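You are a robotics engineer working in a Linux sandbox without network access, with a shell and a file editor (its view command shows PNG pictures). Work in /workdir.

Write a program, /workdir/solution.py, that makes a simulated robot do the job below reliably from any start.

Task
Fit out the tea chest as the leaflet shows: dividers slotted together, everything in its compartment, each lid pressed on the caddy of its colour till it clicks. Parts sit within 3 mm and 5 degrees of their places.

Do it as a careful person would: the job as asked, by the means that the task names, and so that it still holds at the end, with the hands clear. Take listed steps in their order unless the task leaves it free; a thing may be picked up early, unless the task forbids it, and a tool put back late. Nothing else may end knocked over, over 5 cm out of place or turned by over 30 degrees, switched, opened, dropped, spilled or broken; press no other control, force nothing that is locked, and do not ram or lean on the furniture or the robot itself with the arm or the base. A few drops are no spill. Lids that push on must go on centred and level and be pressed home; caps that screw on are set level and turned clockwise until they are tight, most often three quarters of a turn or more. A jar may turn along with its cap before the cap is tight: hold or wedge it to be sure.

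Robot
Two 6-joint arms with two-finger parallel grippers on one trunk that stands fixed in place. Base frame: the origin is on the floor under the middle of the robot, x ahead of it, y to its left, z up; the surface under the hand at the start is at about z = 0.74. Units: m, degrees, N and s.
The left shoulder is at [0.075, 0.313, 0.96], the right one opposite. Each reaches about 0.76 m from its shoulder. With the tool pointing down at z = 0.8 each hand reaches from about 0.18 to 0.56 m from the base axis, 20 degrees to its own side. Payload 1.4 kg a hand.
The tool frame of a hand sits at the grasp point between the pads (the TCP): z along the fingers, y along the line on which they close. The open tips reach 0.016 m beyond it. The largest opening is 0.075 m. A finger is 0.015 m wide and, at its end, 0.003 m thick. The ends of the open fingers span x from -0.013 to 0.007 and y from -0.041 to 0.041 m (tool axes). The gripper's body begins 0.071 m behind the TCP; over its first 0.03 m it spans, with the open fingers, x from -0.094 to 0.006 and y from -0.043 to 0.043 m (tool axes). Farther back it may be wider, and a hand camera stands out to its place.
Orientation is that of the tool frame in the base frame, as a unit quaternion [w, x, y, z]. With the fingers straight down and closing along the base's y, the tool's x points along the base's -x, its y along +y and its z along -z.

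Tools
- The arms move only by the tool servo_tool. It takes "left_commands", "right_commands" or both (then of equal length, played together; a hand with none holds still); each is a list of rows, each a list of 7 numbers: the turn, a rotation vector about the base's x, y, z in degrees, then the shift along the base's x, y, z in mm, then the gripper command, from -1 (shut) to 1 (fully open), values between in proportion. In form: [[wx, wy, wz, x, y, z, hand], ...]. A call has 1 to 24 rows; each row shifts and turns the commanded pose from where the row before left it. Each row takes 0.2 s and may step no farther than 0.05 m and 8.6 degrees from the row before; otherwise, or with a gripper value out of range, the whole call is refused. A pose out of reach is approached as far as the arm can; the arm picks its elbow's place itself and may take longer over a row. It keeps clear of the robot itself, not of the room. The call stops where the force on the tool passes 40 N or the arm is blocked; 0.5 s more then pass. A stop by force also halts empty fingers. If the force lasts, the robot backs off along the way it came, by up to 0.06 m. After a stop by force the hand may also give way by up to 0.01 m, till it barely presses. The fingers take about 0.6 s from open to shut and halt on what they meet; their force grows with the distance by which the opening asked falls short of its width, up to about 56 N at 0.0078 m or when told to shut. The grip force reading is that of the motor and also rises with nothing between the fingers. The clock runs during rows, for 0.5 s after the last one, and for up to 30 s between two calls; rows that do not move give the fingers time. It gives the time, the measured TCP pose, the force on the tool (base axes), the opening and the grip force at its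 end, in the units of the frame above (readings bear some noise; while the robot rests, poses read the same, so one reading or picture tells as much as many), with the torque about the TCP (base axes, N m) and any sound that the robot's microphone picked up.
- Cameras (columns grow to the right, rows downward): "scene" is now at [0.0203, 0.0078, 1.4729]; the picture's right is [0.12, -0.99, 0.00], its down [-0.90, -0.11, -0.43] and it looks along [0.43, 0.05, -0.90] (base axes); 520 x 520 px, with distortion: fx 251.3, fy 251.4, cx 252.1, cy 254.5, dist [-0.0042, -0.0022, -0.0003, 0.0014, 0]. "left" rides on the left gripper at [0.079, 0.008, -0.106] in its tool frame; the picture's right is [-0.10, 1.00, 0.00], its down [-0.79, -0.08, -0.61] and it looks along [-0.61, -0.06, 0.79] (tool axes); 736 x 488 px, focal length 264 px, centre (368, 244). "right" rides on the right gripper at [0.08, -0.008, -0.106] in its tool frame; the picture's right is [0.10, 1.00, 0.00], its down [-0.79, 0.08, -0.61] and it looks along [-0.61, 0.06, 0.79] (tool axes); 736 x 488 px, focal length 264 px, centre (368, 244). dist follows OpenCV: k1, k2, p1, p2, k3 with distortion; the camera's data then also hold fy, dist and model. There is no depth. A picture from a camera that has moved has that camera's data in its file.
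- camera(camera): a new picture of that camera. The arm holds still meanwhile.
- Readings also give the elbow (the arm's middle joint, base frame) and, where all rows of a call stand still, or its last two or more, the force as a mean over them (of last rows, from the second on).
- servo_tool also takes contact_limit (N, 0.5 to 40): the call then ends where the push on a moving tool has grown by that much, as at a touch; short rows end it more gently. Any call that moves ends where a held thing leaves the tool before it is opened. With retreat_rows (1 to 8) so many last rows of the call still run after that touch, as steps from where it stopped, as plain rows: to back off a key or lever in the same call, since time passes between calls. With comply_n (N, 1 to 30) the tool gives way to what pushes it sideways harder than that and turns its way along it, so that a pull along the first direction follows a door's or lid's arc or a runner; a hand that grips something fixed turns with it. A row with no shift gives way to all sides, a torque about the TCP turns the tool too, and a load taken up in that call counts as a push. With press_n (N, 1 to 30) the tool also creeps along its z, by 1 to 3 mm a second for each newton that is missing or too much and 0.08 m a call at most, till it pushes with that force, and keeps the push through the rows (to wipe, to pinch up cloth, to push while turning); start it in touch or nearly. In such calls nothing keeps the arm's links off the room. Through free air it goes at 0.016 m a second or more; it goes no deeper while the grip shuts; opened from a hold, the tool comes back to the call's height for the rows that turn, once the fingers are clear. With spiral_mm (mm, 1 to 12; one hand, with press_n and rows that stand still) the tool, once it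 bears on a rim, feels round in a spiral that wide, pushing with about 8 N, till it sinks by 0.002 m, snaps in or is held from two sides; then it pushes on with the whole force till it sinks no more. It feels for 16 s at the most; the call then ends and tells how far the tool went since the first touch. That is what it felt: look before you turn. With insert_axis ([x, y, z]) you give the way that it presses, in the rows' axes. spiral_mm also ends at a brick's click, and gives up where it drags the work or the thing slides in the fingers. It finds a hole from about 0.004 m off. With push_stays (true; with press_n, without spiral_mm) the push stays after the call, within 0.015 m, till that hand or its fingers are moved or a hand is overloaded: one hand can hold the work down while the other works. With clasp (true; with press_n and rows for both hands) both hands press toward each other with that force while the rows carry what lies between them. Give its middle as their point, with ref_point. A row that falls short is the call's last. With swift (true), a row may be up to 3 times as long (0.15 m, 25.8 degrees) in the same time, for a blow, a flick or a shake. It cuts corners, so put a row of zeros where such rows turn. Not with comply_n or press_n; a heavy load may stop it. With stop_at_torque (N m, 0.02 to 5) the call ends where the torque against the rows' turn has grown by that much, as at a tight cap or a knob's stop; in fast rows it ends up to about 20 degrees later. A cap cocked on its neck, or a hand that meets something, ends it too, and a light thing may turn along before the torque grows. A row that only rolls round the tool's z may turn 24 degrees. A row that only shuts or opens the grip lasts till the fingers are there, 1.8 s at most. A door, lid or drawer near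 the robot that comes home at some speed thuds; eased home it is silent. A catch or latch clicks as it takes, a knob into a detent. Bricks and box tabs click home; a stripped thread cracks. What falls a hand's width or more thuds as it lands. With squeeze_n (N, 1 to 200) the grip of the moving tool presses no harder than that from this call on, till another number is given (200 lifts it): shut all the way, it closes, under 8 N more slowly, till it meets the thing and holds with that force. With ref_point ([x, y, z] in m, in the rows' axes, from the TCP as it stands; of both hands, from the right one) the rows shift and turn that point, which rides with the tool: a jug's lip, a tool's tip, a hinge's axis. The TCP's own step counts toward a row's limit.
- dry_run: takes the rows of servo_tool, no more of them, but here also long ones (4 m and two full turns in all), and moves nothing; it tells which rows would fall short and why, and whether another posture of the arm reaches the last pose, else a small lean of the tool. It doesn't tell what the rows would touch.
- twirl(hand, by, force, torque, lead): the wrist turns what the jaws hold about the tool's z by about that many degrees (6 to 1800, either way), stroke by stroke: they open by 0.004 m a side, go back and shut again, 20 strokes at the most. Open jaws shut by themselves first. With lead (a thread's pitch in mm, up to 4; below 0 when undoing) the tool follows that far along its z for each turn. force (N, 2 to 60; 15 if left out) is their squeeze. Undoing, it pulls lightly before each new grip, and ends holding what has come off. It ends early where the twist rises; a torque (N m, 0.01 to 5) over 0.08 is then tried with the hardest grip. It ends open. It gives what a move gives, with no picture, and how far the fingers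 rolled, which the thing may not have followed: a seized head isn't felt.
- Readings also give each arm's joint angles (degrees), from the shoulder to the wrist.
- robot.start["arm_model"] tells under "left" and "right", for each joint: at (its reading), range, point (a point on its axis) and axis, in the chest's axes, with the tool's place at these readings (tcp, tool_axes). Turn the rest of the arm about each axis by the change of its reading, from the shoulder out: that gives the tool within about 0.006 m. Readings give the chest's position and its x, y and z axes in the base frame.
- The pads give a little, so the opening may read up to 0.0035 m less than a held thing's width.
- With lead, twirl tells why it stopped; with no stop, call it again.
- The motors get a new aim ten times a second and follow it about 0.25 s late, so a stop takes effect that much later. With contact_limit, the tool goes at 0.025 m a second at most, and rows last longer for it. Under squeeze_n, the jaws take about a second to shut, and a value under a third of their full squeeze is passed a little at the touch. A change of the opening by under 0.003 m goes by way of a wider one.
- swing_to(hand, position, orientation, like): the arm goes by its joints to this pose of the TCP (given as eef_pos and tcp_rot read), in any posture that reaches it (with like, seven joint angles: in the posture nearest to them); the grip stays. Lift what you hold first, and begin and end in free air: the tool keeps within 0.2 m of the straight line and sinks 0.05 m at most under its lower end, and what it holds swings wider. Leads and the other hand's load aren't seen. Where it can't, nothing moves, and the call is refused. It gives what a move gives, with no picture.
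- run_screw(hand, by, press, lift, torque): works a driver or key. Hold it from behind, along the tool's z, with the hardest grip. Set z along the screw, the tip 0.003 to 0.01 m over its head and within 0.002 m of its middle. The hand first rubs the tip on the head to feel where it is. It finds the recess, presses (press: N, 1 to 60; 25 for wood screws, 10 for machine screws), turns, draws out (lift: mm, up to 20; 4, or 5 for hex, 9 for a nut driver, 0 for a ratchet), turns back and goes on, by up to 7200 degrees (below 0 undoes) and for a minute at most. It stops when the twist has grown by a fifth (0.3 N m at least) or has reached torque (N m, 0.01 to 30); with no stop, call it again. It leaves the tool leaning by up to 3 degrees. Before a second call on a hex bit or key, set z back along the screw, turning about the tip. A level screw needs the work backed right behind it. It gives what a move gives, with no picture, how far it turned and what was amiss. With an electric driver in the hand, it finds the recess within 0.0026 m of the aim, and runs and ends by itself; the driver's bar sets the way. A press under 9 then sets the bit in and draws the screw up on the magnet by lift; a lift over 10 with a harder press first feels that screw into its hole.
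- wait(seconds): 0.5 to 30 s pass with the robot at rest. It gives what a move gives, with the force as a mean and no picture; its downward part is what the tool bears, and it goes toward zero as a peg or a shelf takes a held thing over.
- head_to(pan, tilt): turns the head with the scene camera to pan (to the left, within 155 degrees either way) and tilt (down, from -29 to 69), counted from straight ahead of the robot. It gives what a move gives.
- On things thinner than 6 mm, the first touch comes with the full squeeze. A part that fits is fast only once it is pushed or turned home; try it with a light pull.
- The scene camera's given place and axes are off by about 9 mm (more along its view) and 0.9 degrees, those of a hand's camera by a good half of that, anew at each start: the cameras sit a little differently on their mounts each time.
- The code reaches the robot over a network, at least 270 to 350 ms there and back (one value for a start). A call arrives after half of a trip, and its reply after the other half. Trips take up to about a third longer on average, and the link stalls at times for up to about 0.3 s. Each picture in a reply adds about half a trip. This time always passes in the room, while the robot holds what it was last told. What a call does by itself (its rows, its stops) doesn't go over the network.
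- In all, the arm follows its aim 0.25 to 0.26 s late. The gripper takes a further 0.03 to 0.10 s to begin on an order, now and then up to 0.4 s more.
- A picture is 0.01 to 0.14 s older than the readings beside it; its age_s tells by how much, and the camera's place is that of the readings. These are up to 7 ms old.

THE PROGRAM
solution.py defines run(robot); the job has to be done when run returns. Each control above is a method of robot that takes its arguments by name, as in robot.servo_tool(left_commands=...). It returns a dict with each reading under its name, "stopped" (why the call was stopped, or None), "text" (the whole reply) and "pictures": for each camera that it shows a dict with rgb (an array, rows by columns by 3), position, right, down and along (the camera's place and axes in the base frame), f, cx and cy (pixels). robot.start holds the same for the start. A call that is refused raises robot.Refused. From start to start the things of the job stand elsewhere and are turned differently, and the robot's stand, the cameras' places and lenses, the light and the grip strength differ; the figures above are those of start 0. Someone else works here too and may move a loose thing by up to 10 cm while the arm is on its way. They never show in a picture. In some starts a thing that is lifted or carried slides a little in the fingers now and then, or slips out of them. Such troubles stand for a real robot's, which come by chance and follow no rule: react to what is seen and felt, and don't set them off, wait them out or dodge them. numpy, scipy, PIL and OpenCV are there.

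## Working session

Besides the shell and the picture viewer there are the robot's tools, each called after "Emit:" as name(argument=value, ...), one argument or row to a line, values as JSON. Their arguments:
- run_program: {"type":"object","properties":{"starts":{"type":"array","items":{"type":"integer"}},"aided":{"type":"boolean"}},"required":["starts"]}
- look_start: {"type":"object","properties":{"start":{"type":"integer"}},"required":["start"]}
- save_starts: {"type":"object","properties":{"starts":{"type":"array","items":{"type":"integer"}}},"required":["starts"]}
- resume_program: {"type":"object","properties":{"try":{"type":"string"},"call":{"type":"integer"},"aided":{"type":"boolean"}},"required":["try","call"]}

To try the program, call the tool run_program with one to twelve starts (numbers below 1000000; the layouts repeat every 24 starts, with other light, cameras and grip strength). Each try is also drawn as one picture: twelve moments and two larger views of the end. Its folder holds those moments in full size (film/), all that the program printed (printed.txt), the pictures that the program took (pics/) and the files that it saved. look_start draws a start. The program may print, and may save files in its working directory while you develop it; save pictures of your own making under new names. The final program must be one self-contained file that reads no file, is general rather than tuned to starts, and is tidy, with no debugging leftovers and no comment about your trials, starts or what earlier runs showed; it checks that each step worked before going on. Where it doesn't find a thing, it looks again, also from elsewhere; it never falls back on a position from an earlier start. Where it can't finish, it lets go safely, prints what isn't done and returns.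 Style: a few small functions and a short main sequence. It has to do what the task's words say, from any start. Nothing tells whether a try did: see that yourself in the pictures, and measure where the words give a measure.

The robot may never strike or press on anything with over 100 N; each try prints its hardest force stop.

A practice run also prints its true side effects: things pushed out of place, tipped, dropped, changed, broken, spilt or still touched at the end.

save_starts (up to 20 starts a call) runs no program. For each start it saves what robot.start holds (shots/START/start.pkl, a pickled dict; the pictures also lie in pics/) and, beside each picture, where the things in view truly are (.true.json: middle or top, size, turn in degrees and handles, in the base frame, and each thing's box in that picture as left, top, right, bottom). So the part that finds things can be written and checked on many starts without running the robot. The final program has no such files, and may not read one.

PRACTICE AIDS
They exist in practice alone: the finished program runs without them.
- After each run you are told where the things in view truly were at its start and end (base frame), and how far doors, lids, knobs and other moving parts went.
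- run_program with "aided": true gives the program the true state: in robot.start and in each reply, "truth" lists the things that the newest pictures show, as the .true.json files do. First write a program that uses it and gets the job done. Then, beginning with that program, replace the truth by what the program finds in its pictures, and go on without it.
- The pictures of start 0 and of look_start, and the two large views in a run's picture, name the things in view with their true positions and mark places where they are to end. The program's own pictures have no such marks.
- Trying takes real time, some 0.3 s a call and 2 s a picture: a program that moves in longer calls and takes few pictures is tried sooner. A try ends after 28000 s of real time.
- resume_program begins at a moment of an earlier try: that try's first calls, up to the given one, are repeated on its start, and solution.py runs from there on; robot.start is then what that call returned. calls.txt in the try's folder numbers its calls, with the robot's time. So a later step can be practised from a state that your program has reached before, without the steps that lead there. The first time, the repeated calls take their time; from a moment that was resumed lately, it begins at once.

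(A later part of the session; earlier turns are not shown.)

```bash
cd /workdir && cat src/c_vision.py src/d_arm.py
```

```text
# ---------------------------------------------------------------- vision

class Thing:
    def __init__(self, kind, colour, pose=None):
        self.kind, self.colour, self.pose = kind, colour, pose
        self.stowed, self.last_seen, self.searches = False, None, 0
        self.size, self.round = np.array(KINDS[kind][1], float), KINDS[kind][2]

    def __str__(self):
        return f"{self.colour} {self.kind}"

    def lose(self, reason):
        """Notes that the thing has to be looked for. Returns the setback that this is."""
        self.last_seen, self.searches = place_of(self.middle()), 0
        self.pose, self.stowed = None, False
        return Setback(f"the {self} {reason}")

    def edges(self, eye):
        return KINDS[self.kind][0](eye, self.colour)

    def middle(self, pose=None):
        return (self.pose if pose is None else pose) @ shift(z=self.size[Z] / 2)

    def corners(self, pose=None):
        """The corners of the box around it, and the middles of the box's long edges."""
        return apply(self.pose if pose is None else pose, np.transpose(grid((-.5, 0, .5), (-.5, .5), (0, 1))) * self.size)

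    def bottom(self, pose):
        """The height of its lowest point."""
        half, up = self.size / 2, abs(pose[Z, :3])
        depth = half[Z] * up[Z] + half[X] * norm(up[:2]) if self.round else half @ up
        return self.middle(pose)[Z, 3] - depth

    def solids(self, pose=None):
        """The boxes or cylinders it is made of: middle pose, half size, whether round."""
        middle = self.middle(pose)
        if self.kind != "chest":
            return [(middle, self.size / 2, self.round)]
        walls = [((x, 0, 0), (5.5, 149, 22.5)) for x in (-59.5, 59.5)]
        walls += [((0, y, 0), (65, 5.5, 22.5)) for y in (-143.5, 143.5)]
        return [(middle @ shift(*at), np.array(half), False) for at, half in walls]


def hidden(eye, points, solids):
    """Which points one of the solids hides from the eye."""
    if not solids:
        return np.zeros(len(points), bool)
    middles, halves, is_round = map(np.array, zip(*solids))
    local = apply(inv(middles), eye[None])[:, 0]
    inward = inv(middles @ turn(Z, is_round * np.degrees(np.arctan2(local[:, Y], local[:, X]))))
    origin = np.moveaxis(apply(inward, points), -1, 0)
    ray = np.moveaxis(apply(inward, eye[None]), -1, 0) - origin + 1e-6
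    centre, half = -origin / ray, halves.T[..., None] / abs(ray)
    first, last = (centre - half).max(0), (centre + half).min(0)
    return (np.maximum(first, 1.5 / norm(points - eye)) < np.minimum(last, 1)).any(0)


def ramp(values, low, high):
    return np.clip((values - low) / (high - low), 0, 1)


class View:
    """A picture with its camera's pose; colours are counted relative to the table's white."""

    def __init__(self, picture, pose, white):
        self.pose, self.focal = pose, picture["f"]
        self.centre = np.array([picture["cx"], picture["cy"]]) - .5
        self.rgb, self.white = picture["rgb"], white
        self.covered = np.zeros(self.rgb.shape[:2], np.uint8)
        self.maps, self.sketches = None, {}

    def patch(self, pixels=((0, 0), (9999, 9999)), margin=0):
        """The part of the picture around the pixels. Only a patch keeps maps, which are large."""
        if self.maps is not None:
            return self
        size = np.array(self.covered.shape[::-1])
        left, top = corner = np.clip(np.min(pixels, 0) - margin, 0, size - 8).astype(int)
        right, bottom = np.clip(np.max(pixels, 0) + margin, corner + 8, size).astype(int)
        patch = copy.copy(self)
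        patch.rgb, patch.covered = self.rgb[top:bottom, left:right], self.covered[top:bottom, left:right]
        patch.centre, patch.maps = self.centre - corner, {}
        return patch

    def glimpse(self, name, points):
        """The named map at the points, read from a small blurred copy."""
        if not self.sketches:
            patch = self.patch()
            self.sketches = {key: patch.map(key, 3)[::4, ::4].copy() for key in (*COLOURS, "curls")}
        return self.sample(self.sketches[name], self.project(points) / 4)

    def project(self, points, poses=np.eye(4)):
        """The pixels of the points, which are given in the frame of a pose or of each of many."""
        seen = (inv(self.pose) @ poses).astype(np.float32)
        x, y, z = np.moveaxis(seen[..., :3, :3] @ np.float32(points).T + seen[..., :3, 3:], -2, 0)
        scale = self.focal / np.maximum(z, 1)
        return np.stack([np.clip(along * scale + np.float32(centre), -2000, 3000)
                         for along, centre in zip((x, y), self.centre)], -1)

    def cast(self, pixels, height):
        """Where the rays through the pixels meet a level plane."""
        flat = (np.asarray(pixels) - self.centre) / self.focal
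        rays = rotate(self.pose, np.concatenate([flat, np.ones_like(flat[..., :1])], -1))
        run = (height - self.pose[Z, 3]) / np.minimum(rays[..., 2:], -1e-3)
        return place_of(self.pose) + rays * run

    @staticmethod
    def sample(image, pixels, outside=0.):
        where = pixels.reshape(-1, pixels.shape[-2], 2).astype(np.float32)
        values = cv2.remap(image, where, None, cv2.INTER_LINEAR, borderValue=(outside,) * 4)
        return values.reshape(pixels.shape[:-1] + image.shape[2:])

    def shows(self, pixels):
        return self.sample(self.covered, pixels, 255) == 0

    def cover(self, tool, opening, margin=5):
        """Marks the pixels that the camera's own hand takes up."""
        sections = finger_sections(opening)
        parts = [finger[k:k + 2].reshape(-1, 3) for finger in sections for k in range(len(FINGER) - 1)]
        parts.append(np.transpose(grid((-94, 6), (-44, 44), (-63, -125))))
        mask = np.zeros(self.covered.shape, np.uint8)
        for corners in parts:
            pixels = np.round(self.project(corners, tool)).astype(np.int32)
            cv2.fillConvexPoly(mask, cv2.convexHull(pixels), 255)
        self.covered = cv2.dilate(mask, np.ones((margin, margin), np.uint8))

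    def map(self, name, blur=0):
        """How much each pixel has the named colour, or else the picture's edges or curls."""
        if (name, blur) not in self.maps:
            if blur:
                result = cv2.GaussianBlur(self.map(name), (0, 0), blur)
            else:
                result = self.colour_map(*COLOURS[name]) if name in COLOURS else getattr(self, name)()
                result[self.covered > 0] *= name == "smooth"
            self.maps[name, blur] = result
        return self.maps[name, blur]

    def smooth(self):
        return cv2.GaussianBlur(self.rgb / np.float32(self.white), (0, 0), .7)

    def edges(self):
        """The direction of each pixel's edge, as the cosine and sine of twice its angle."""
        smooth = np.log(cv2.GaussianBlur(self.map("smooth"), (0, 0), .6) + .06)
        gx, gy = (cv2.Sobel(smooth, -1, *order, scale=1 / 8) for order in ((1, 0), (0, 1)))
        xx, yy, xy = (cv2.transform(a * b, np.ones((1, 3))) for a, b in ((gx, gx), (gy, gy), (gx, gy)))
        return np.dstack([xx - yy, 2 * xy]) / (xx + yy + 6e-4)[..., None]

    def curls(self):
        """Where white things have edges that run in many directions."""
        busy = cv2.GaussianBlur(norm(self.map("edges")), (0, 0), 6) - norm(self.map("edges", 6))
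        return 3 * busy * self.map("white", 6) ** 2

    def colour_map(self, hue, spread, saturation, brightness):
        if "hue" not in self.maps:
            red, green, blue = cv2.split(np.log(self.map("smooth") + .04))
            strength, angle = cv2.cartToPolar(red - (green + blue) / 2, (green - blue) * .866)
            self.maps["hue"] = np.degrees(angle), strength, np.exp(cv2.max(red, cv2.max(green, blue))) - .04
        angle, strength, value = self.maps["hue"]
        off = np.abs(angle - hue % 360)
        result = ramp(np.minimum(off, 360 - off), 2 * spread, spread)
        for measure, (low, high) in ((strength, saturation), (value, brightness)):
            result *= ramp(measure, low - .2 * abs(low), low + .2 * abs(low)) * ramp(measure, 1.2 * high, .8 * high)
        return result


class Outline:
    """The edge samples of a shape at a pose, without those that solids hide from the camera."""

    def __init__(self, view, edges_of, pose, solids=()):
        eye = apply(inv(pose), place_of(view.pose))
        points, along, outward, colours = np.split(np.vstack(edges_of(eye)), [3, 6, 9], 1)
        across = unit(np.cross(along, points - eye))
        across *= np.where(np.sum(across * outward, 1) < 0, -1, 1)[:, None]
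        keep = ~hidden(place_of(view.pose), apply(pose, points), solids)
        keep &= norm(np.cross(along, unit(points - eye))) > .25
        self.total, self.points, self.colours = len(points), points[keep], colours[keep, 0]
        self.across = (across * norm(points - eye)[:, None] / view.focal)[keep]

    def thin(self, count):
        step = len(self.points) // count + 1
        self.points, self.colours, self.across = self.points[::step], self.colours[::step], self.across[::step]
        self.total /= step

    def groups(self):
        return [(name, self.colours == k) for k, name in enumerate(COLOURS) if k in self.colours]

    def rough_score(self, view, poses, blur):
        """How well the blurred picture bears out each of many poses."""
        inner, outer = (view.project(self.points + side * blur * self.across, poses)
                        for side in (-1, 1))
        nx, ny = np.moveaxis(outer - inner, -1, 0)
        edge = view.sample(view.map("edges", blur * .6), (inner + outer) / 2)
        score = ((edge[..., 0] * (nx * nx - ny * ny) + edge[..., 1] * 2 * nx * ny) / (nx * nx + ny * ny + 1e-6)).sum(-1)
        for colour, group in self.groups():
            image = view.map(colour, blur * .6)
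            contrast = view.sample(image, inner[:, group]) - view.sample(image, outer[:, group])
            score += contrast.sum(-1) * (.3 if colour in ("white", "grey", "dark") else 1.5)
        return score / self.total

    def match(self, view, pose, reach):
        """Looks across each sample for an edge. Gives its normal, offset, weight and colour."""
        pixels = view.project(self.points, pose)
        normals = unit(view.project(self.points + self.across, pose) - pixels)
        offsets = np.arange(-reach - 1, reach + 1.1, .5)
        track = pixels[:, None] + normals[:, None] * offsets[:, None]
        aside = normals[:, None, ::-1] * [-1.2, 1.2]
        strips = np.array([view.sample(view.map("smooth"), track + k * aside) for k in (-1, 0, 1)])
        profile = strips.mean(0)
        slope = norm(profile[:, 2:] - profile[:, :-2])
        slant = norm(strips[2] - strips[0])[:, 2:-2] / 2.4
        left, here, right = slope[:, :-2], slope[:, 1:-1], slope[:, 2:]
        strength = here / (profile[:, 2:-2].mean(-1) + .15)
        merit = (here >= left) * (here > right) * (here > 2 * slant) * ramp(strength, .012, .03)
        merit *= strength / (strength + .1) * np.exp(-.5 * (offsets[2:-2] / reach) ** 2)
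        tint = np.full(len(pixels), np.nan)
        for colour, group in self.groups():
            inner, outer = (view.sample(view.map(colour), track[group, 2:-2] + k * normals[group, None])
                            for k in (-2, 2))
            merit[group] *= .6 / reach + np.clip(inner - outer, 0, 1)
            tint[group] = inner[:, inner.shape[1] // 2]
        at = np.arange(len(pixels)), merit.argmax(1)
        bulge = np.maximum(2 * here[at] - left[at] - right[at], 1e-6)
        offset = offsets[2:-2][at[1]] + .25 * (right[at] - left[at]) / bulge
        clear = view.shows(track)
        middle = len(offsets) // 2
        shown = clear[:, middle - 4:middle + 5].all(1)
        weight = shown * clear[at[0], at[1] + 2] * (merit[at] > 0) * np.maximum(ramp(strength[at], 0, .08), .3)
        if reach > 4:
            weight *= np.where(np.isnan(tint), .1, ramp(merit[at], 0, .3))
        return pixels, normals, np.where(weight > 0, offset, 0), weight, shown, tint


class Fit:
    """Fits a shape's edges to a picture.

    The shape may shift and turn about the pivot by about the given spread: six numbers, or
    the spread that an earlier fit has left.
    The result has the pose, the share of the samples that show, the share of these that
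    lie on an edge (support) and have their colour (tint), and the remaining spread.
    """

    def __init__(self, view, edges_of, start, pivot, spread, solids=()):
        self.edges_of, self.solids = edges_of, solids
        self.pivot, self.lever = pivot, inv(pivot) @ start
        self.prior = np.diag(spread) if np.ndim(spread) == 1 else spread
        self.pose, self.offset, self.spread = start, np.zeros(6), self.prior
        self.shown = self.support = self.tint = self.quality = 0.
        outline = Outline(view, edges_of, start, solids)
        if len(outline.points) < 8:
            return
        pixels = view.project(outline.points, start)
        swing = view.project(outline.points, self.pose_at(self.prior)) - pixels
        swing = np.median(norm(swing), 1).max()
        self.view = view.patch(pixels, 25 + 2.5 * swing)
        self.search(outline, swing)
        for reach in (20, 14, 8, 4, 3, 2, 2):
            if reach <= max(4, min(1.5 * swing, np.linalg.eigvalsh(np.cov(pixels.T))[0] ** .5 / 2)):
                self.refine(reach)

    def pose_at(self, offsets):
        return self.pivot @ twist(offsets) @ self.lever

    def found(self):
        """Whether the shape shows where it was expected to be."""
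        return self.support > .48 and self.tint > .15 and self.shown > .1

    def search(self, outline, swing):
        outline.thin(70)
        random, best = np.random.default_rng(0), np.zeros((1, 6))
        for count, width in ((800, 1.2), (350, .3), (200, .12)):
            offsets = best[np.arange(count) % len(best)] + random.normal(size=(count, 6)) @ self.prior * width
            offsets = np.vstack([best, offsets])
            blur = 6 if swing * width > 18 else 3 if swing * width > 5 else 1.5
            score = outline.rough_score(self.view, self.pose_at(offsets), blur)
            best = offsets[np.argsort(.004 * norm(offsets @ inv(self.prior)) ** 2 - score)[:10]]
        self.offset, self.pose = best[0], self.pose_at(best[0])

    def refine(self, reach):
        outline = Outline(self.view, self.edges_of, self.pose, self.solids)
        if len(outline.points) < 8:
            return
        pixels, normals, found, weight, shown, tint = outline.match(self.view, self.pose, reach)
        stiffness = inv(self.prior.T @ self.prior)
        for _ in range(4):
            poses = self.pose_at(self.offset + .1 * np.eye(7, 6))
            moved = np.sum((self.view.project(outline.points, poses) - pixels) * normals, -1)
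            miss, slopes = found - moved[6], (moved[:6] - moved[6]) / .1
            trust = weight / (1 + (miss / (reach * .2)) ** 2) / (reach * .3) ** 2
            information = (slopes * trust) @ slopes.T + stiffness
            pull = slopes @ (trust * miss) - stiffness @ self.offset
            self.offset = self.offset + np.linalg.solve(information, pull)
        self.pose = self.pose_at(self.offset)
        self.spread = np.linalg.cholesky(inv(information) + np.diag([.1] * 3 + [.01] * 3)).T
        self.shown = shown.sum() / outline.total
        self.support = np.sum((weight > 0) & (abs(miss) < .8)) / max(shown.sum(), 12)
        tint = tint[shown & ~np.isnan(tint)]
        self.tint = tint.sum() / max(len(tint), 4)
        self.quality = self.support * (.3 + .7 * ramp(self.tint, .1, .6))
        self.debug = (pixels - self.view.centre, normals, found, weight, shown, miss)


# ---------------------------------------------------------------- arms

TABLE = 740.
CRUISE = TABLE + 92
# By how many degrees each joint trails its command through friction, and gives under 1 N m.
FRICTION = np.array([.15, .38, .3, .3, .24, .19])
SOFTNESS = np.array([1., 1, 1, 4.2, 4.2, 4.2])
# What may be amiss with an arm: joint offsets, the seat of its hand, the seat of its base.
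ERROR_SPREAD = np.array([.8, 1, 1, 4, 3, 4, 1, 1, .7, .3, .3, .2, 10, 2.5, 4, .25, .8, .01])
PARKED = np.array([-8., -22, 112, 78, 90, -8])


def camera_pose(picture):
    pose = shift(*np.multiply(picture["position"], 1000))
    axes = np.transpose([picture[axis] for axis in ("right", "down", "along")])
    pose[:3, :3] = Rotation.from_matrix(axes).as_matrix()
    return pose


def white_of(rgb):
    pixels = rgb[::4, ::4].reshape(-1, 3).astype(float)
    brightness = pixels.sum(1)
    return np.median(pixels[brightness >= np.percentile(brightness, 85)], 0)


class Arm:
    """One arm. Its methods take and give true poses; joint angles are as they are read."""

    def __init__(self, robot, name, side):
        self.robot, self.name, self.side = robot, name, side
        self.error = np.zeros(len(ERROR_SPREAD))
        self.grip, self.load, self.white, self.clicked = 1., None, None, False
        self.take_reading(robot.start)
        self.aim, self.command, self.drift = self.joints, self.joints, np.zeros(6)
        self.given_mount = inv(forward(side, self.joints)) @ camera_pose(robot.start["pictures"][name])
        self.mount = self.given_mount

    def take_reading(self, reply):
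        w, x, y, z = reply[f"{self.name}_tcp_rot"]
        pose = shift(*np.multiply(reply[f"{self.name}_eef_pos"], 1000))
        pose[:3, :3] = Rotation.from_quat([x, y, z, w]).as_matrix()
        self.joints = inverse(self.side, pose)[0]
        self.opening = reply[f"{self.name}_grip_width"] * 1000
        self.force = np.array(reply[f"{self.name}_force"])
        self.reply = reply
        if self.load:
            self.load[0].pose = self.tool @ self.load[1]

    @staticmethod
    def joint_errors(joints, error):
        """By how much the joints truly differ from their readings: offsets, and sag."""
        out = np.sin(np.radians(np.cumsum(joints[..., 1:4], -1) - [0, ELBOW_BEND, 0]))
        return error[:6] + out @ [[0, .57, 0, 0, 0, 0], [0, .3, .15, 0, 0, 0], [0, 0, .1, .7, 0, 0]]

    def base_error(self, error):
        return shift(*shoulder(self.side)) @ twist(error[12:]) @ shift(*-shoulder(self.side))

    def tool_at(self, joints, error=None):
        error = self.error if error is None else error
        true = joints + self.joint_errors(joints, error)
        return self.base_error(error) @ forward(self.side, true) @ twist(error[6:12])

    @property
    def tool(self):
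        return self.tool_at(self.joints)

    def joints_for(self, tool):
        """The joint readings for the pose(s), and the margin left to the arm's limits."""
        tool = inv(self.base_error(self.error)) @ tool @ inv(twist(self.error[6:12]))
        true, slack = inverse(self.side, tool)
        joints = true - self.joint_errors(true - self.joint_errors(true, self.error), self.error)
        room = np.minimum(joints - LOWEST, HIGHEST - joints).min(-1) - 3
        return joints, np.minimum(np.minimum(room, slack - 2), joints[..., 2] - ELBOW_BEND - 6)

    def reaches(self, tool):
        return self.joints_for(tool)[1] > 0

    def drawn_in(self, tool):
        """The pose, drawn toward the shoulder as far as it takes to reach it."""
        inward = unit((shoulder(self.side) - place_of(tool)) * [1, 1, 0])
        poses = shift(*np.outer(inward, np.arange(0, 150, 2))) @ tool
        return poses[np.argmax(self.reaches(poses))]

    def points(self):
        """Points on the hand and on what it holds, in the tool frame."""
        points = hand_points(self.opening)
        if self.load:
            thing, hold = self.load
            points = np.vstack([points, thing.corners(hold)])
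        return points

    def bottom(self, tool):
        return apply(tool, self.points())[..., Z].min(-1)

    def send(self, path):
        """Commands a list of joint angles, and makes sure of the load."""
        path = [self.command, *path]
        path = [self.command] + [row for a, b in zip(path, path[1:]) for row in self.swing(a, b, 48, 8.4)]
        poses = forward(self.side, np.array(path))
        rows = [[*map(float, step[3:]), *map(float, step[:3]), self.grip]
                for step in step_between(poses[:-1], poses[1:])]
        for first in range(0, len(rows), 24):
            reply = self.robot.servo_tool(**{f"{self.name}_commands": rows[first:first + 24]})
            self.take_reading(reply)
            self.command = path[min(first + 24, len(rows))]
            self.clicked |= "click" in reply["text"]
            if reply["stopped"]:
                self.rebase()
            if self.load and self.opening < .7 * self.load[0].size[Y] - 1.5:
                thing, self.load = self.load[0], None
                raise thing.lose("has slipped out")
            if reply["stopped"]:
                raise Setback(f"the {self.name} arm was stopped: {reply['stopped']}")

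    def rebase(self):
        """Lets the place where the arm has come to rest count as its aim."""
        self.aim, self.command = self.joints, self.joints + self.drift

    def push(self, path):
        """Leads the joints along a path, each commanded ahead by what friction holds back."""
        commands = []
        for joints in path:
            self.drift = np.clip(self.drift + 8 * (joints - self.aim), -FRICTION, FRICTION)
            self.aim = joints
            commands.append(joints + self.drift)
        self.send(commands + commands[-1:])

    def move(self, path):
        """Follows a path through free air."""
        self.push(path)
        miss = step_between(self.tool, self.tool_at(self.aim))
        LOG('  move', self.name, len(path), 'miss', -miss, 'F', self.force)
        self.rebase()
        if norm(miss[:3]) > 35:
            raise Setback(f"the {self.name} arm did not get where it was sent")

    def swing(self, start, end, pace=36., turning=7.):
        """Rows that lead by the joints from start to end."""
        for count in itertools.count(1):
            path = np.linspace(start, end, count + 1)
            poses = forward(self.side, path)
            steps = step_between(poses[:-1], poses[1:])
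            if norm(steps[:, :3]).max() <= pace and norm(steps[:, 3:]).max() <= turning:
                return list(path[1:])

    def line(self, start, goal, pace):
        """Rows that lead straight from the joint angles at start to the goal pose."""
        pose = self.tool_at(start)
        step = step_between(pose, goal)
        count = int(max(norm(step[:3]) / pace, norm(step[3:]) / min(6, pace / 2))) + 1
        path = [start]
        for k in range(1, count + 1):
            path += self.swing(path[-1], self.joints_for(self.drawn_in(stepped(pose, step * k / count)))[0])
        return path[1:]

    def raised(self, tool, height):
        return self.drawn_in(shift(z=max(0, height - self.bottom(tool))) @ tool)

    def route(self, goal):
        """Rows that lead up, over all that stands on the table, and down to the goal."""
        for height in CRUISE + np.arange(0, 120, 15):
            up, over = (self.raised(pose, height) for pose in (self.tool_at(self.aim), goal))
            across = self.swing(self.joints_for(up)[0], self.joints_for(over)[0])
            if self.bottom(self.tool_at(np.array(across))).min() > CRUISE - 4:
                break
        rise = self.line(self.aim, up, 25)
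        rise += rise[-1:] * (len(rise) > 1)
        descent = self.line(across[-1], goal, 20)
        return rise + across + across[-1:] * (len(descent) > 1) + descent

    def travel(self, goal):
        self.move(self.route(goal))

    def slide(self, goal, pace=12.):
        self.move(self.line(self.aim, goal, pace))

    def settle(self, goal, within=.5, tries=8):
        """Nudges the load, or else the fingertips, to the goal; the height may be less exact."""
        points = self.load[0].corners(self.load[1]) if self.load else np.array([[0, 0, 16.]])
        for _ in range(tries):
            miss = apply(goal, points) - apply(self.tool, points)
            if (np.maximum(norm(miss[:, :2]), abs(miss[:, Z]) - 1) < within + norm(points) / 200).all():
                break
            aim = self.drawn_in(shift(z=-np.clip(miss[:, Z].mean(), -.7, .7)) @ goal)
            self.send([self.command + .8 * (self.joints_for(aim)[0] - self.joints)])
            self.drift = np.clip(self.command - self.joints, -FRICTION, FRICTION)
            self.rebase()
            LOG('    nudge', step_between(goal, self.tool))

    def lean(self, *goals, pace=6.):
        """Aims at goals, one after the other, that something may be in the way of."""
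        path = [self.aim]
        for goal in goals:
            path += self.line(path[-1], goal, pace)
        self.push(path[1:])
        LOG('  lean', self.name, len(path) - 1, 'miss', step_between(goals[-1], self.tool), 'F', self.force, self.reply[f'{self.name}_wrist_torque'])

    def press(self, force):
        """Pushes straight down with the force, till the next move."""
        give = SOFTNESS * np.degrees(jacobian(self.side, self.joints)[Z]) * -force / 1000
        self.send([*np.linspace(self.command, self.aim + self.drift + give, 7)[[1, 2, 3, 4, 5, 6, 6, 6]]])
        LOG('  press', force, 'miss', step_between(self.tool_at(self.aim), self.tool), 'F', self.force, self.clicked)

    def park(self):
        if abs(self.joints - PARKED).max() > 3:
            self.travel(self.tool_at(PARKED))

    def holding(self, pose):
        """The tool pose at which the load has the given pose."""
        return pose @ inv(self.load[1])

        """The opening that the fingers take with the next move."""
        self.grip = float(np.clip(2 * opening / FULL_OPENING - 1, -1, 1))

    def grip_now(self, opening):
        self.set_grip(opening)
        self.push([self.aim])

    def look(self):
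        picture = self.robot.camera(camera=self.name)["pictures"][self.name]
        self.joints = inverse(self.side, camera_pose(picture) @ inv(self.given_mount))[0]
        if self.load:
            self.load[0].pose = self.tool @ self.load[1]
        if self.white is None:
            self.white = white_of(picture["rgb"])
        view = View(picture, self.tool @ self.mount, self.white)
        view.cover(self.tool, self.opening)
        view.arm, view.joints = self, self.joints
        return view
```

```bash
cd /workdir && cat src/e_survey.py src/f_detect.py src/g_plan.py
```

```text
# ---------------------------------------------------------------- getting to know the place

def find_chest(robot):
    """The chest, roughly, as the scene camera sees it."""
    picture = robot.camera(camera="scene")["pictures"]["scene"]
    view = View(picture, camera_pose(picture), white_of(picture["rgb"])).patch()
    chest = Thing("chest", "brown")
    fits = [Fit(view, chest.edges, start, start, (60, 60, 8, 1, 1, 5))
            for start in shift(*grid((430, 570), (-150, 0, 150)), TABLE)]
    best = max(fits, key=lambda fit: fit.quality)
    LOG('scene chest', untwist(best.pose), best.quality)
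    if best.quality < .4:
        raise Setback("the chest is not to be seen")
    chest.pose = shift(*best.pose[:2, 3], TABLE) @ turn(Z, heading_of(best.pose))
    return chest


def vantages(arm, chest, lowest=CRUISE + 10):
    """Many tool poses that the arm reaches, well above the table and short of the leaflet."""
    bearing, out, height, aim, tilt, roll = RANDOM.uniform(
        (-75, 200, lowest + 15, -100, -20, -15), (40, 600, 1030, 100, 50, 15), (6000, 6)).T
    tools = (shift(*shoulder(arm.side)[:2], height) @ turn(Z, arm.side * bearing) @ shift(x=out)
             @ pointing(aim, tilt) @ turn(X, roll))
    tools = tools[arm.joints_for(tools)[1] > 6]
    points = apply(tools, hand_points(FULL_OPENING)[::3])
    middle = place_of(chest.pose)
    return tools[(points[..., Z].min(1) > lowest) & (points[..., X].min(1) > 150)
                 & (points[..., X].max(1) < middle[X] + 130)
                 & (abs(points[..., Y] - middle[Y]).max(1) < 530)
                 & ((points[..., Y] * arm.side).min(1) > -150)]


def in_sight(arm, tools, points, margin=15):
    """For each tool pose, which points the open hand's camera would show."""
    picture = arm.robot.start["pictures"][arm.name]
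    view = View(picture, np.eye(4), 1.)
    view.cover(inv(arm.mount), FULL_OPENING, 2 * margin)
    view.covered[:margin] = view.covered[:, :margin] = view.covered[:, -margin:] = 255
    return view.shows(view.project(points, inv(tools @ arm.mount)))


def find_fingers(arm, view):
    """Sets the camera's place on the hand by the look of the fingers."""
    view.covered[:] = 0
    start = view.pose @ inv(arm.given_mount)
    fit = Fit(view, lambda eye: finger_edges(arm.opening), start, view.pose, (5, 5, 6, .4, .4, .4))
    LOG('fingers', arm.name, fit.offset, fit.support)
    return fit.support, inv(fit.pose) @ view.pose


def adjust(arms, chest, sightings):
    """Finds the arms' errors and the chest's pose that best explain where it was seen."""
    size = len(ERROR_SPREAD)
    first = np.array([*chest.pose[:2, 3], heading_of(chest.pose)])

    def unpack(values):
        x, y, heading = first + values[-3:]
        return values[:-3].reshape(-1, size), shift(x, y, TABLE) @ turn(Z, heading)

    def misses(values):
        errors, pose = unpack(values)
        result = [(errors / ERROR_SPREAD).ravel(), values[-3:] / [30, 30, 5]]
        for arm, error in zip(arms, errors):
            if sightings[arm]:
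                joints, seen = map(np.array, zip(*sightings[arm]))
                miss = untwist(inv(arm.tool_at(joints, error)) @ pose @ inv(arm.mount @ seen))
                miss = miss / [1.5, 1.5, 1.5, .3, .3, .3]
                result.append((miss / (1 + (miss / 3) ** 2) ** .25).ravel())
        return np.concatenate(result)

    solution = least_squares(misses, np.concatenate([arm.error for arm in arms] + [np.zeros(3)]))
    errors, chest.pose = unpack(solution.x)
    for arm, error in zip(arms, errors):
        arm.error = error
    return np.sqrt(np.mean(solution.fun[2 * size + 3:] ** 2))


def calibrate(arms, chest):
    """Shows each hand's camera the chest from several postures. Returns the pictures."""
    sightings, views = {arm: [] for arm in arms}, []
    corners = np.transpose(grid((-65, 0, 65), (-149, -75, 0, 75, 149), (0, 45)))
    for arm in arms:
        visited, mounts = [], []
        while len(sightings[arm]) < 6 and len(visited) < 10:
            tools = vantages(arm, chest, CRUISE + (10 if len(sightings[arm]) > 1 else 40))
            shown = in_sight(arm, tools, apply(chest.pose, corners), 25).mean(1)
            distance = norm(place_of(tools @ arm.mount) - place_of(chest.pose))
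            joints = arm.joints_for(tools)[0]
            novelty = np.min([norm((joints - other) * [2, 2, 2, 1.5, 1, .5])
                              for other in visited or [joints]], 0)
            choice = np.argmax(np.minimum(novelty, 110) + 500 * shown - np.maximum(distance, 300) * .8)
            visited.append(joints[choice])
            arm.travel(tools[choice])
            view = arm.look()
            mounts.append(find_fingers(arm, view))
            arm.mount = max(mounts, key=lambda mount: mount[0])[1]
            view.pose = arm.tool @ arm.mount
            view.cover(arm.tool, arm.opening)
            turns = 4.5 if len(sightings[arm]) < 2 else 2
            fit = Fit(view, chest.edges, chest.pose, view.pose, (12, 12, 12, turns, turns, turns))
            fit = Fit(view, chest.edges, fit.pose, fit.pose, (6, 6, 10, 3, 3, 3))
            views.append(view)
            if fit.quality > .7 and fit.shown > .6:
                sightings[arm].append((arm.joints, inv(view.pose) @ fit.pose))
                misfit = adjust(arms, chest, sightings)
                LOG('calib', arm.name, shown[choice], distance[choice], fit.quality, fit.shown, 'misfit', misfit)
        LOG('error', arm.name, arm.error, place_of(arm.mount) - place_of(arm.given_mount), untwist(chest.pose))
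        if len(sightings[arm]) < 4:
            raise Setback(f"the {arm.name} camera does not make out the chest")
        arm.park()
    for view in views:
        view.pose = view.arm.tool_at(view.joints) @ view.arm.mount
    return views


def survey(arms, chest, spots, views=()):
    """Takes pictures until each of the spots has been seen twice from near by."""
    def coverage(arm, tools):
        rays = place_of(tools @ arm.mount)[:, None] - spots
        return in_sight(arm, tools, spots) * ramp(norm(rays), 520, 340) * ramp(unit(rays)[..., Z], .4, .65)

    views = list(views)
    wanted = np.full(len(spots), 1.7)
    for view in views:
        wanted -= coverage(view.arm, view.arm.tool_at(view.joints[None]))[0]
    for arm in arms:
        own = (spots[:, Y] - chest.pose[Y, 3] / 2) * arm.side > 0
        if not own.any():
            continue
        tools = vantages(arm, chest)
        offered = coverage(arm, tools) * own
        for _ in range(6):
            gain = np.minimum(offered, np.maximum(wanted, 0)).sum(1) - norm(arm.joints_for(tools)[0] - arm.joints) * 2e-4 * own.sum()
            choice = np.argmax(gain)
            LOG('survey', arm.name, gain[choice], np.maximum(wanted, 0)[own].sum())
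            if gain[choice] < .015 * own.sum():
                break
            arm.travel(tools[choice])
            views.append(arm.look())
            wanted -= coverage(arm, tools[choice:choice + 1])[0]
            offered[norm(place_of(tools) - place_of(tools[choice])) < 50] = 0
        arm.park()
    return views


def table_spots(chest):
    x, y = grid(np.arange(-215, 300, 35), np.arange(-525, 526, 35))
    spots = np.stack([x, y, np.full(len(x), 30)], 1)
    return spots[(x < 200) | (abs(y) > 190)] + place_of(chest.pose)


# ---------------------------------------------------------------- finding things

def solids_of(things, but=()):
    return [solid for thing in things if thing.pose is not None and thing not in but
            for solid in thing.solids()]


def distances(points, solids):
    """About how far each point is from the nearest of the solids; below zero inside."""
    columns = np.ascontiguousarray(points.reshape(-1, 3).T)
    nearest = np.full(columns.shape[1], 1e3)
    for middle, half, is_round in solids:
        x, y, z = abs(middle[:3, :3].T @ (columns - middle[:3, 3:]))
        aside = np.sqrt(x * x + y * y) - half[X] if is_round else np.maximum(x - half[X], y - half[Y])
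        nearest = np.minimum(nearest, np.maximum(aside, z - half[Z]))
    return nearest.reshape(points.shape[:-1])


def clearness(view, points):
    """How good a look the view has at each point."""
    rays = place_of(view.pose) - points
    return (view.shows(view.project(points)) * ramp(norm(rays), 750, 200) ** 2
            * ramp(unit(rays)[..., Z], .2, .6))


def likely_spots(views, thing, region):
    """The spots in the region where the views agree best on the thing's colour."""
    spots = np.stack(grid(*(np.linspace(low, high, int(min((high - low) / 5, 180))) for low, high in region),
                          [TABLE + 4 + thing.size[Z] * .55]), -1)
    votes, weights = 0, .15
    for view in views:
        weight = clearness(view, spots)
        votes += weight * view.glimpse("curls" if thing.colour == "white" else thing.colour, spots)
        weights += weight
    votes, best = votes / weights, []
    while votes.max() > .05 and len(best) < 60:
        best.append(spots[np.argmax(votes)])
        votes[norm(spots - best[-1]) < 30] = 0
    return best


def rests(thing, toppled):
    """The attitudes in which a thing may rest, each with the height of its middle."""
    width, depth, height = thing.size
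    if not toppled:
        headings = [0] if thing.round else np.arange(0, 90 if width == depth else 180, 30)
        return [(turn(Z, heading), height / 2) for heading in headings]
    lying = [(turn(Z, heading) @ turn(X, 90), depth / 2) for heading in np.arange(0, 360, 30)]
    return lying + [(turn(X, 180), height / 2)] * (thing.kind == "lid")


def fit_thing(view, thing, pose, slack, lean, solids, heading=None, height=4):
    """Fits a thing that may have shifted by the slack and leant by the angle from the pose."""
    pivot = shift(*place_of(thing.middle(pose))) @ turn(Z, heading_of(pose))
    spread = (*np.broadcast_to(slack, 2), height, lean, lean, heading or lean)
    return Fit(view, thing.edges, pose, pivot, spread, solids)


def refit(view, thing, pose, slack, solids, height=4):
    """Fits a thing anew. It counts as upright unless a lean fits clearly better."""
    leaning = fit_thing(view, thing, pose, slack, 1 if "divider" in thing.kind else 4, solids, height=height)
    if lean_of(pose) > 45 or "divider" in thing.kind:
        return leaning
    top = place_of(pose @ shift(z=thing.size[Z] * .75))
    level = shift(*top) @ turn(Z, heading_of(pose)) @ shift(z=-thing.size[Z] * .75)
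    upright = fit_thing(view, thing, level, slack, .4, solids, 4, height)
    return max(upright, leaning, key=lambda fit: fit.quality + .06 * (fit is upright))


def best_views(views, points, solids, count=3):
    merits = [np.mean(clearness(view, points) * ~hidden(place_of(view.pose), points, solids)) for view in views]
    return [views[k] for k in np.argsort(merits)[::-1][:count] if merits[k] > .04]


def overlaps(thing, pose, solids):
    return distances(place_of(thing.middle(pose)), solids) < min(thing.size) / 2


def examine(views, thing, spot, toppled, solids):
    """The pose near a spot that fits the thing best, and how well the clearest views agree."""
    slack = (14 + max(thing.size[X] - 50, 0) / 3, 14)
    starts = [shift(*spot[:2], TABLE + 4 + height) @ attitude @ shift(z=-thing.size[Z] / 2)
              for attitude, height in rests(thing, toppled)]
    lean = 1 if "divider" in thing.kind else 6
    best = None, 0
    for view in best_views(views, spot + CIRCLE[::5] * max(thing.size) * .6, solids, 2):
        patch = view.patch(view.project(spot + CIRCLE * (max(thing.size) + 25)), 30)
        fits = [fit_thing(patch, thing, start, slack, lean, solids, 12) for start in starts]
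        fits = [fit for fit in fits if not overlaps(thing, fit.pose, solids)]
        for fit in sorted(fits, key=lambda fit: -fit.quality * fit.shown ** .3)[:2]:
            if fit.quality < .3:
                continue
            checks = [refit(other, thing, fit.pose, (slack[X] - 11, 3), solids, 3)
                      for other in best_views(views, thing.corners(fit.pose), solids)]
            quality = np.average([check.quality for check in checks] + [0],
                                 weights=[check.shown for check in checks] + [.15])
            if quality > best[1]:
                best = max(checks, key=lambda check: check.quality * check.shown).pose, quality
        if best[1] > .65:
            break
    return best


def detect(views, things, wanted, region):
    """Looks in the views for the wanted things, surest first; those it finds get their poses."""
    spots, results = {}, {}
    for least, toppled in itertools.product((.66, .54, .42), (False, True)):
        for thing in wanted:
            if thing.pose is not None or toppled and thing.size[Z] < 50 and thing.last_seen is None:
                continue
            solids = solids_of(things)
            if str(thing) not in spots:
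                spots[str(thing)] = likely_spots(views, thing, region)
            free = [spot for spot in spots[str(thing)] if distances(spot, solids) > 12]
            for spot in free[:2 if least > .6 and toppled else 7]:
                key = str(thing), toppled, *spot
                if key not in results or results[key][1] and overlaps(thing, results[key][0], solids):
                    results[key] = examine(views, thing, spot, toppled, solids)
                    LOG('examine', thing, toppled, spot, results[key][1], '' if results[key][0] is None else untwist(thing.middle(results[key][0])))
                pose, quality = results[key]
                if quality > least and not overlaps(thing, pose, solids):
                    thing.pose = pose
                    break


def table_bounds(views, chest):
    """The lowest and the highest corner of the room over the table, found by its pale top."""
    bounds = np.array([place_of(chest.pose)] * 2) + [[0, 0, 0], [0, 0, 1000]]
    for end, axis in itertools.product((0, 1), (X, Y)):
        out, aside = grid(np.arange(170, 800, 4), np.arange(-150, 151, 50) * (3 - 2 * axis))
        points = place_of(chest.pose) + np.outer(out * (2 * end - 1), np.eye(3)[axis]) + np.outer(aside, np.eye(3)[1 - axis])
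        weights = np.array([clearness(view, points) for view in views])
        pale = np.sum(weights * [view.glimpse("white", points) for view in views], 0)
        excess = (2 * pale - weights.sum(0) - .01) / (weights.sum(0) + .01)
        bounds[end, axis] += (2 * end - 1) * (170 + 4 * np.argmax(np.cumsum(excess.reshape(-1, 7).sum(1))))
    return bounds


# ---------------------------------------------------------------- planning grips

PINCH = 8.
# For each kind: the height of the fingertips over its foot, and the grip's place along it.
GRIPS = {"long divider": (21, -112), "short divider": (21, -29), "carton": (42, 0),
         "caddy": (41, 0), "jar": (43, 0), "lid": (2.5, 0)}
PICK_GAP, RELEASE_GAP = 18., 7.
RELAY_COST = 4.


def ways_to_hold(thing):
    """Tool poses in the thing's frame, and what speaks against each.

    A thing is held by its top, or by the very fingertips if it is far off, or by its side.
    """
    def by_top(tilts, pinch, height):
        attitudes = pointing(0, tilts) @ shift(z=-pinch)
        tips = apply(attitudes, finger_sections(0)[0, 0])[..., Z].min(1)
        return shift(x=GRIPS[thing.kind][1], z=height - tips) @ attitudes

    groups = [(by_top(np.arange(-40, 71, 5), PINCH, GRIPS[thing.kind][0]), 0)]
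    if "divider" not in thing.kind:
        tilts = np.arange(48, 57) if thing.kind == "lid" else np.arange(58, 75, 2)
        groups += [(by_top(tilts, pinch, thing.size[Z] - 8), pinch - 8) for pinch in (13, 19, 25)]
    if "divider" not in thing.kind and lean_of(thing.pose) > 45:
        groups += [(shift(z=thing.size[Z] * .58) @ pointing(0, np.arange(-175, 180, 10)) @ shift(z=-PINCH - 3), 0)]
    return np.concatenate([ways for ways, _ in groups]), np.concatenate([[cost] * len(ways) for ways, cost in groups])


def spun(thing, pose):
    """The poses in which the thing looks the same; of a round one, the first has a level y."""
    if not thing.round:
        return pose @ turn(Z, np.arange(0, 360, 90 if thing.size[X] == thing.size[Y] else 180))
    level = np.degrees(np.arctan2(pose[Z, Y], pose[Z, X]))
    return pose @ turn(Z, level + np.arange(0, 360, 10))


def grip_costs(bench, arm, thing, pose, ways):
    """For each way to hold the thing at the pose: the best tool pose, and how awkward it is.

    The cost is endless where the arm does not reach or the hand would touch something.
    """
    tools = spun(thing, pose) @ ways[:, None]
    points = hand_points(thing.size[Y] + bench.gap_at(pose))
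    allowance = 5 * ramp(points[:, Z], -15, -70)
    low, high = bench.bounds + [[-1000, -150, 0], [0, 0, 0]]
    low[Z] = min(thing.bottom(pose), TABLE + 10)
    costs = np.full(tools.shape[:2], np.inf)
    joints, margins = arm.joints_for(tools)
    usable = (margins > 0) & (apply(tools, points[::5])[..., Z].min(-1) > low[Z])
    if usable.any():
        points = apply(tools[usable], points)
        near = [solid for solid in bench.solids(thing) if distances(place_of(pose), [solid]) < 200]
        x, y, z = np.moveaxis(points, -1, 0)
        room = np.minimum.reduce([high[X] - x, high[Y] - y, y - low[Y], 3 * (z - low[Z])])
        room[z < CRUISE] = np.minimum(room[z < CRUISE], distances(points[z < CRUISE], near))
        room = (room - allowance).min(-1)
        costs[usable] = (np.where(room > 0, 8 * np.exp(-room / 2.5), np.inf) + 4 * np.exp(-margins[usable] / 6)
                         + ((180 - lean_of(tools[usable])) / 40) ** 2 + abs(joints[usable][:, 5]) / 300)
    return tools[np.arange(len(ways)), costs.argmin(1)], costs.min(1)


def stops_for(bench, thing):
    """Poses in which the thing may be put down on the free strip in front of the chest."""
    if "divider" in thing.kind:
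        return []
    spots = apply(bench.chest.pose, np.transpose(grid((-175, -125), np.arange(-130, 131, 65), [20])))
    spots = spots[(distances(spots, bench.solids(thing)) > 45) & (spots[:, X] > bench.bounds[0, X] + 40)]
    places = [(spot, rest) for spot in spots for rest in rests(thing, False)]
    if lean_of(thing.pose) > 45:
        places += [(spot, rest) for spot in spots[1:4] for rest in rests(thing, True)[:12]]
    return [shift(*spot[:2], TABLE + height) @ attitude @ shift(z=-thing.size[Z] / 2)
            for spot, (attitude, height) in places]


class Plan:
    """How a thing best gets to its goal: at once, or by way of stops on the table."""

    def __init__(self, bench, thing, goal):
        self.bench, self.thing = bench, thing
        self.ways, self.penalties = ways_to_hold(thing)
        self.poses = [goal] + stops_for(bench, thing)
        costs = np.array([[self.putting(arm, k, self.ways)[1] + self.penalties for arm in bench.arms]
                          for k in range(len(self.poses))])
        self.remaining = np.array([0] + [np.inf] * (len(costs) - 1))
        for _ in range(4):
            self.onward = (costs + self.remaining[:, None, None]).min(0)
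            self.remaining[1:] = RELAY_COST + (costs[1:] + self.onward).min((1, 2))

    def putting(self, arm, k, ways):
        tools, costs = grip_costs(self.bench, arm, self.thing, self.poses[k], ways)
        if k == 0:
            costs = 2 * costs + 20 * ramp(180 - lean_of(tools), 30, 70)
        return tools, costs

    def taking(self, arm):
        """What it costs to begin with this arm, the way to hold the thing, and the tool pose."""
        tools, costs = grip_costs(self.bench, arm, self.thing, self.thing.pose, self.ways)
        costs += self.penalties + self.onward[self.bench.arms.index(arm)]
        return costs.min(), self.ways[costs.argmin()], tools[costs.argmin()]

    def destination(self, arm):
        """Where the arm had best put the thing as it now holds it, and whether that is the goal."""
        options = [self.putting(arm, k, inv(arm.load[1])[None]) for k in range(len(self.poses))]
        costs = np.array([cost[0] for _, cost in options]) + np.minimum(self.remaining, 99)
        if np.isinf(costs.min()):
            raise Setback(f"the {arm.name} hand has no way to put the {self.thing} down")
        return options[costs.argmin()][0][0] @ arm.load[1], costs.argmin() == 0
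```

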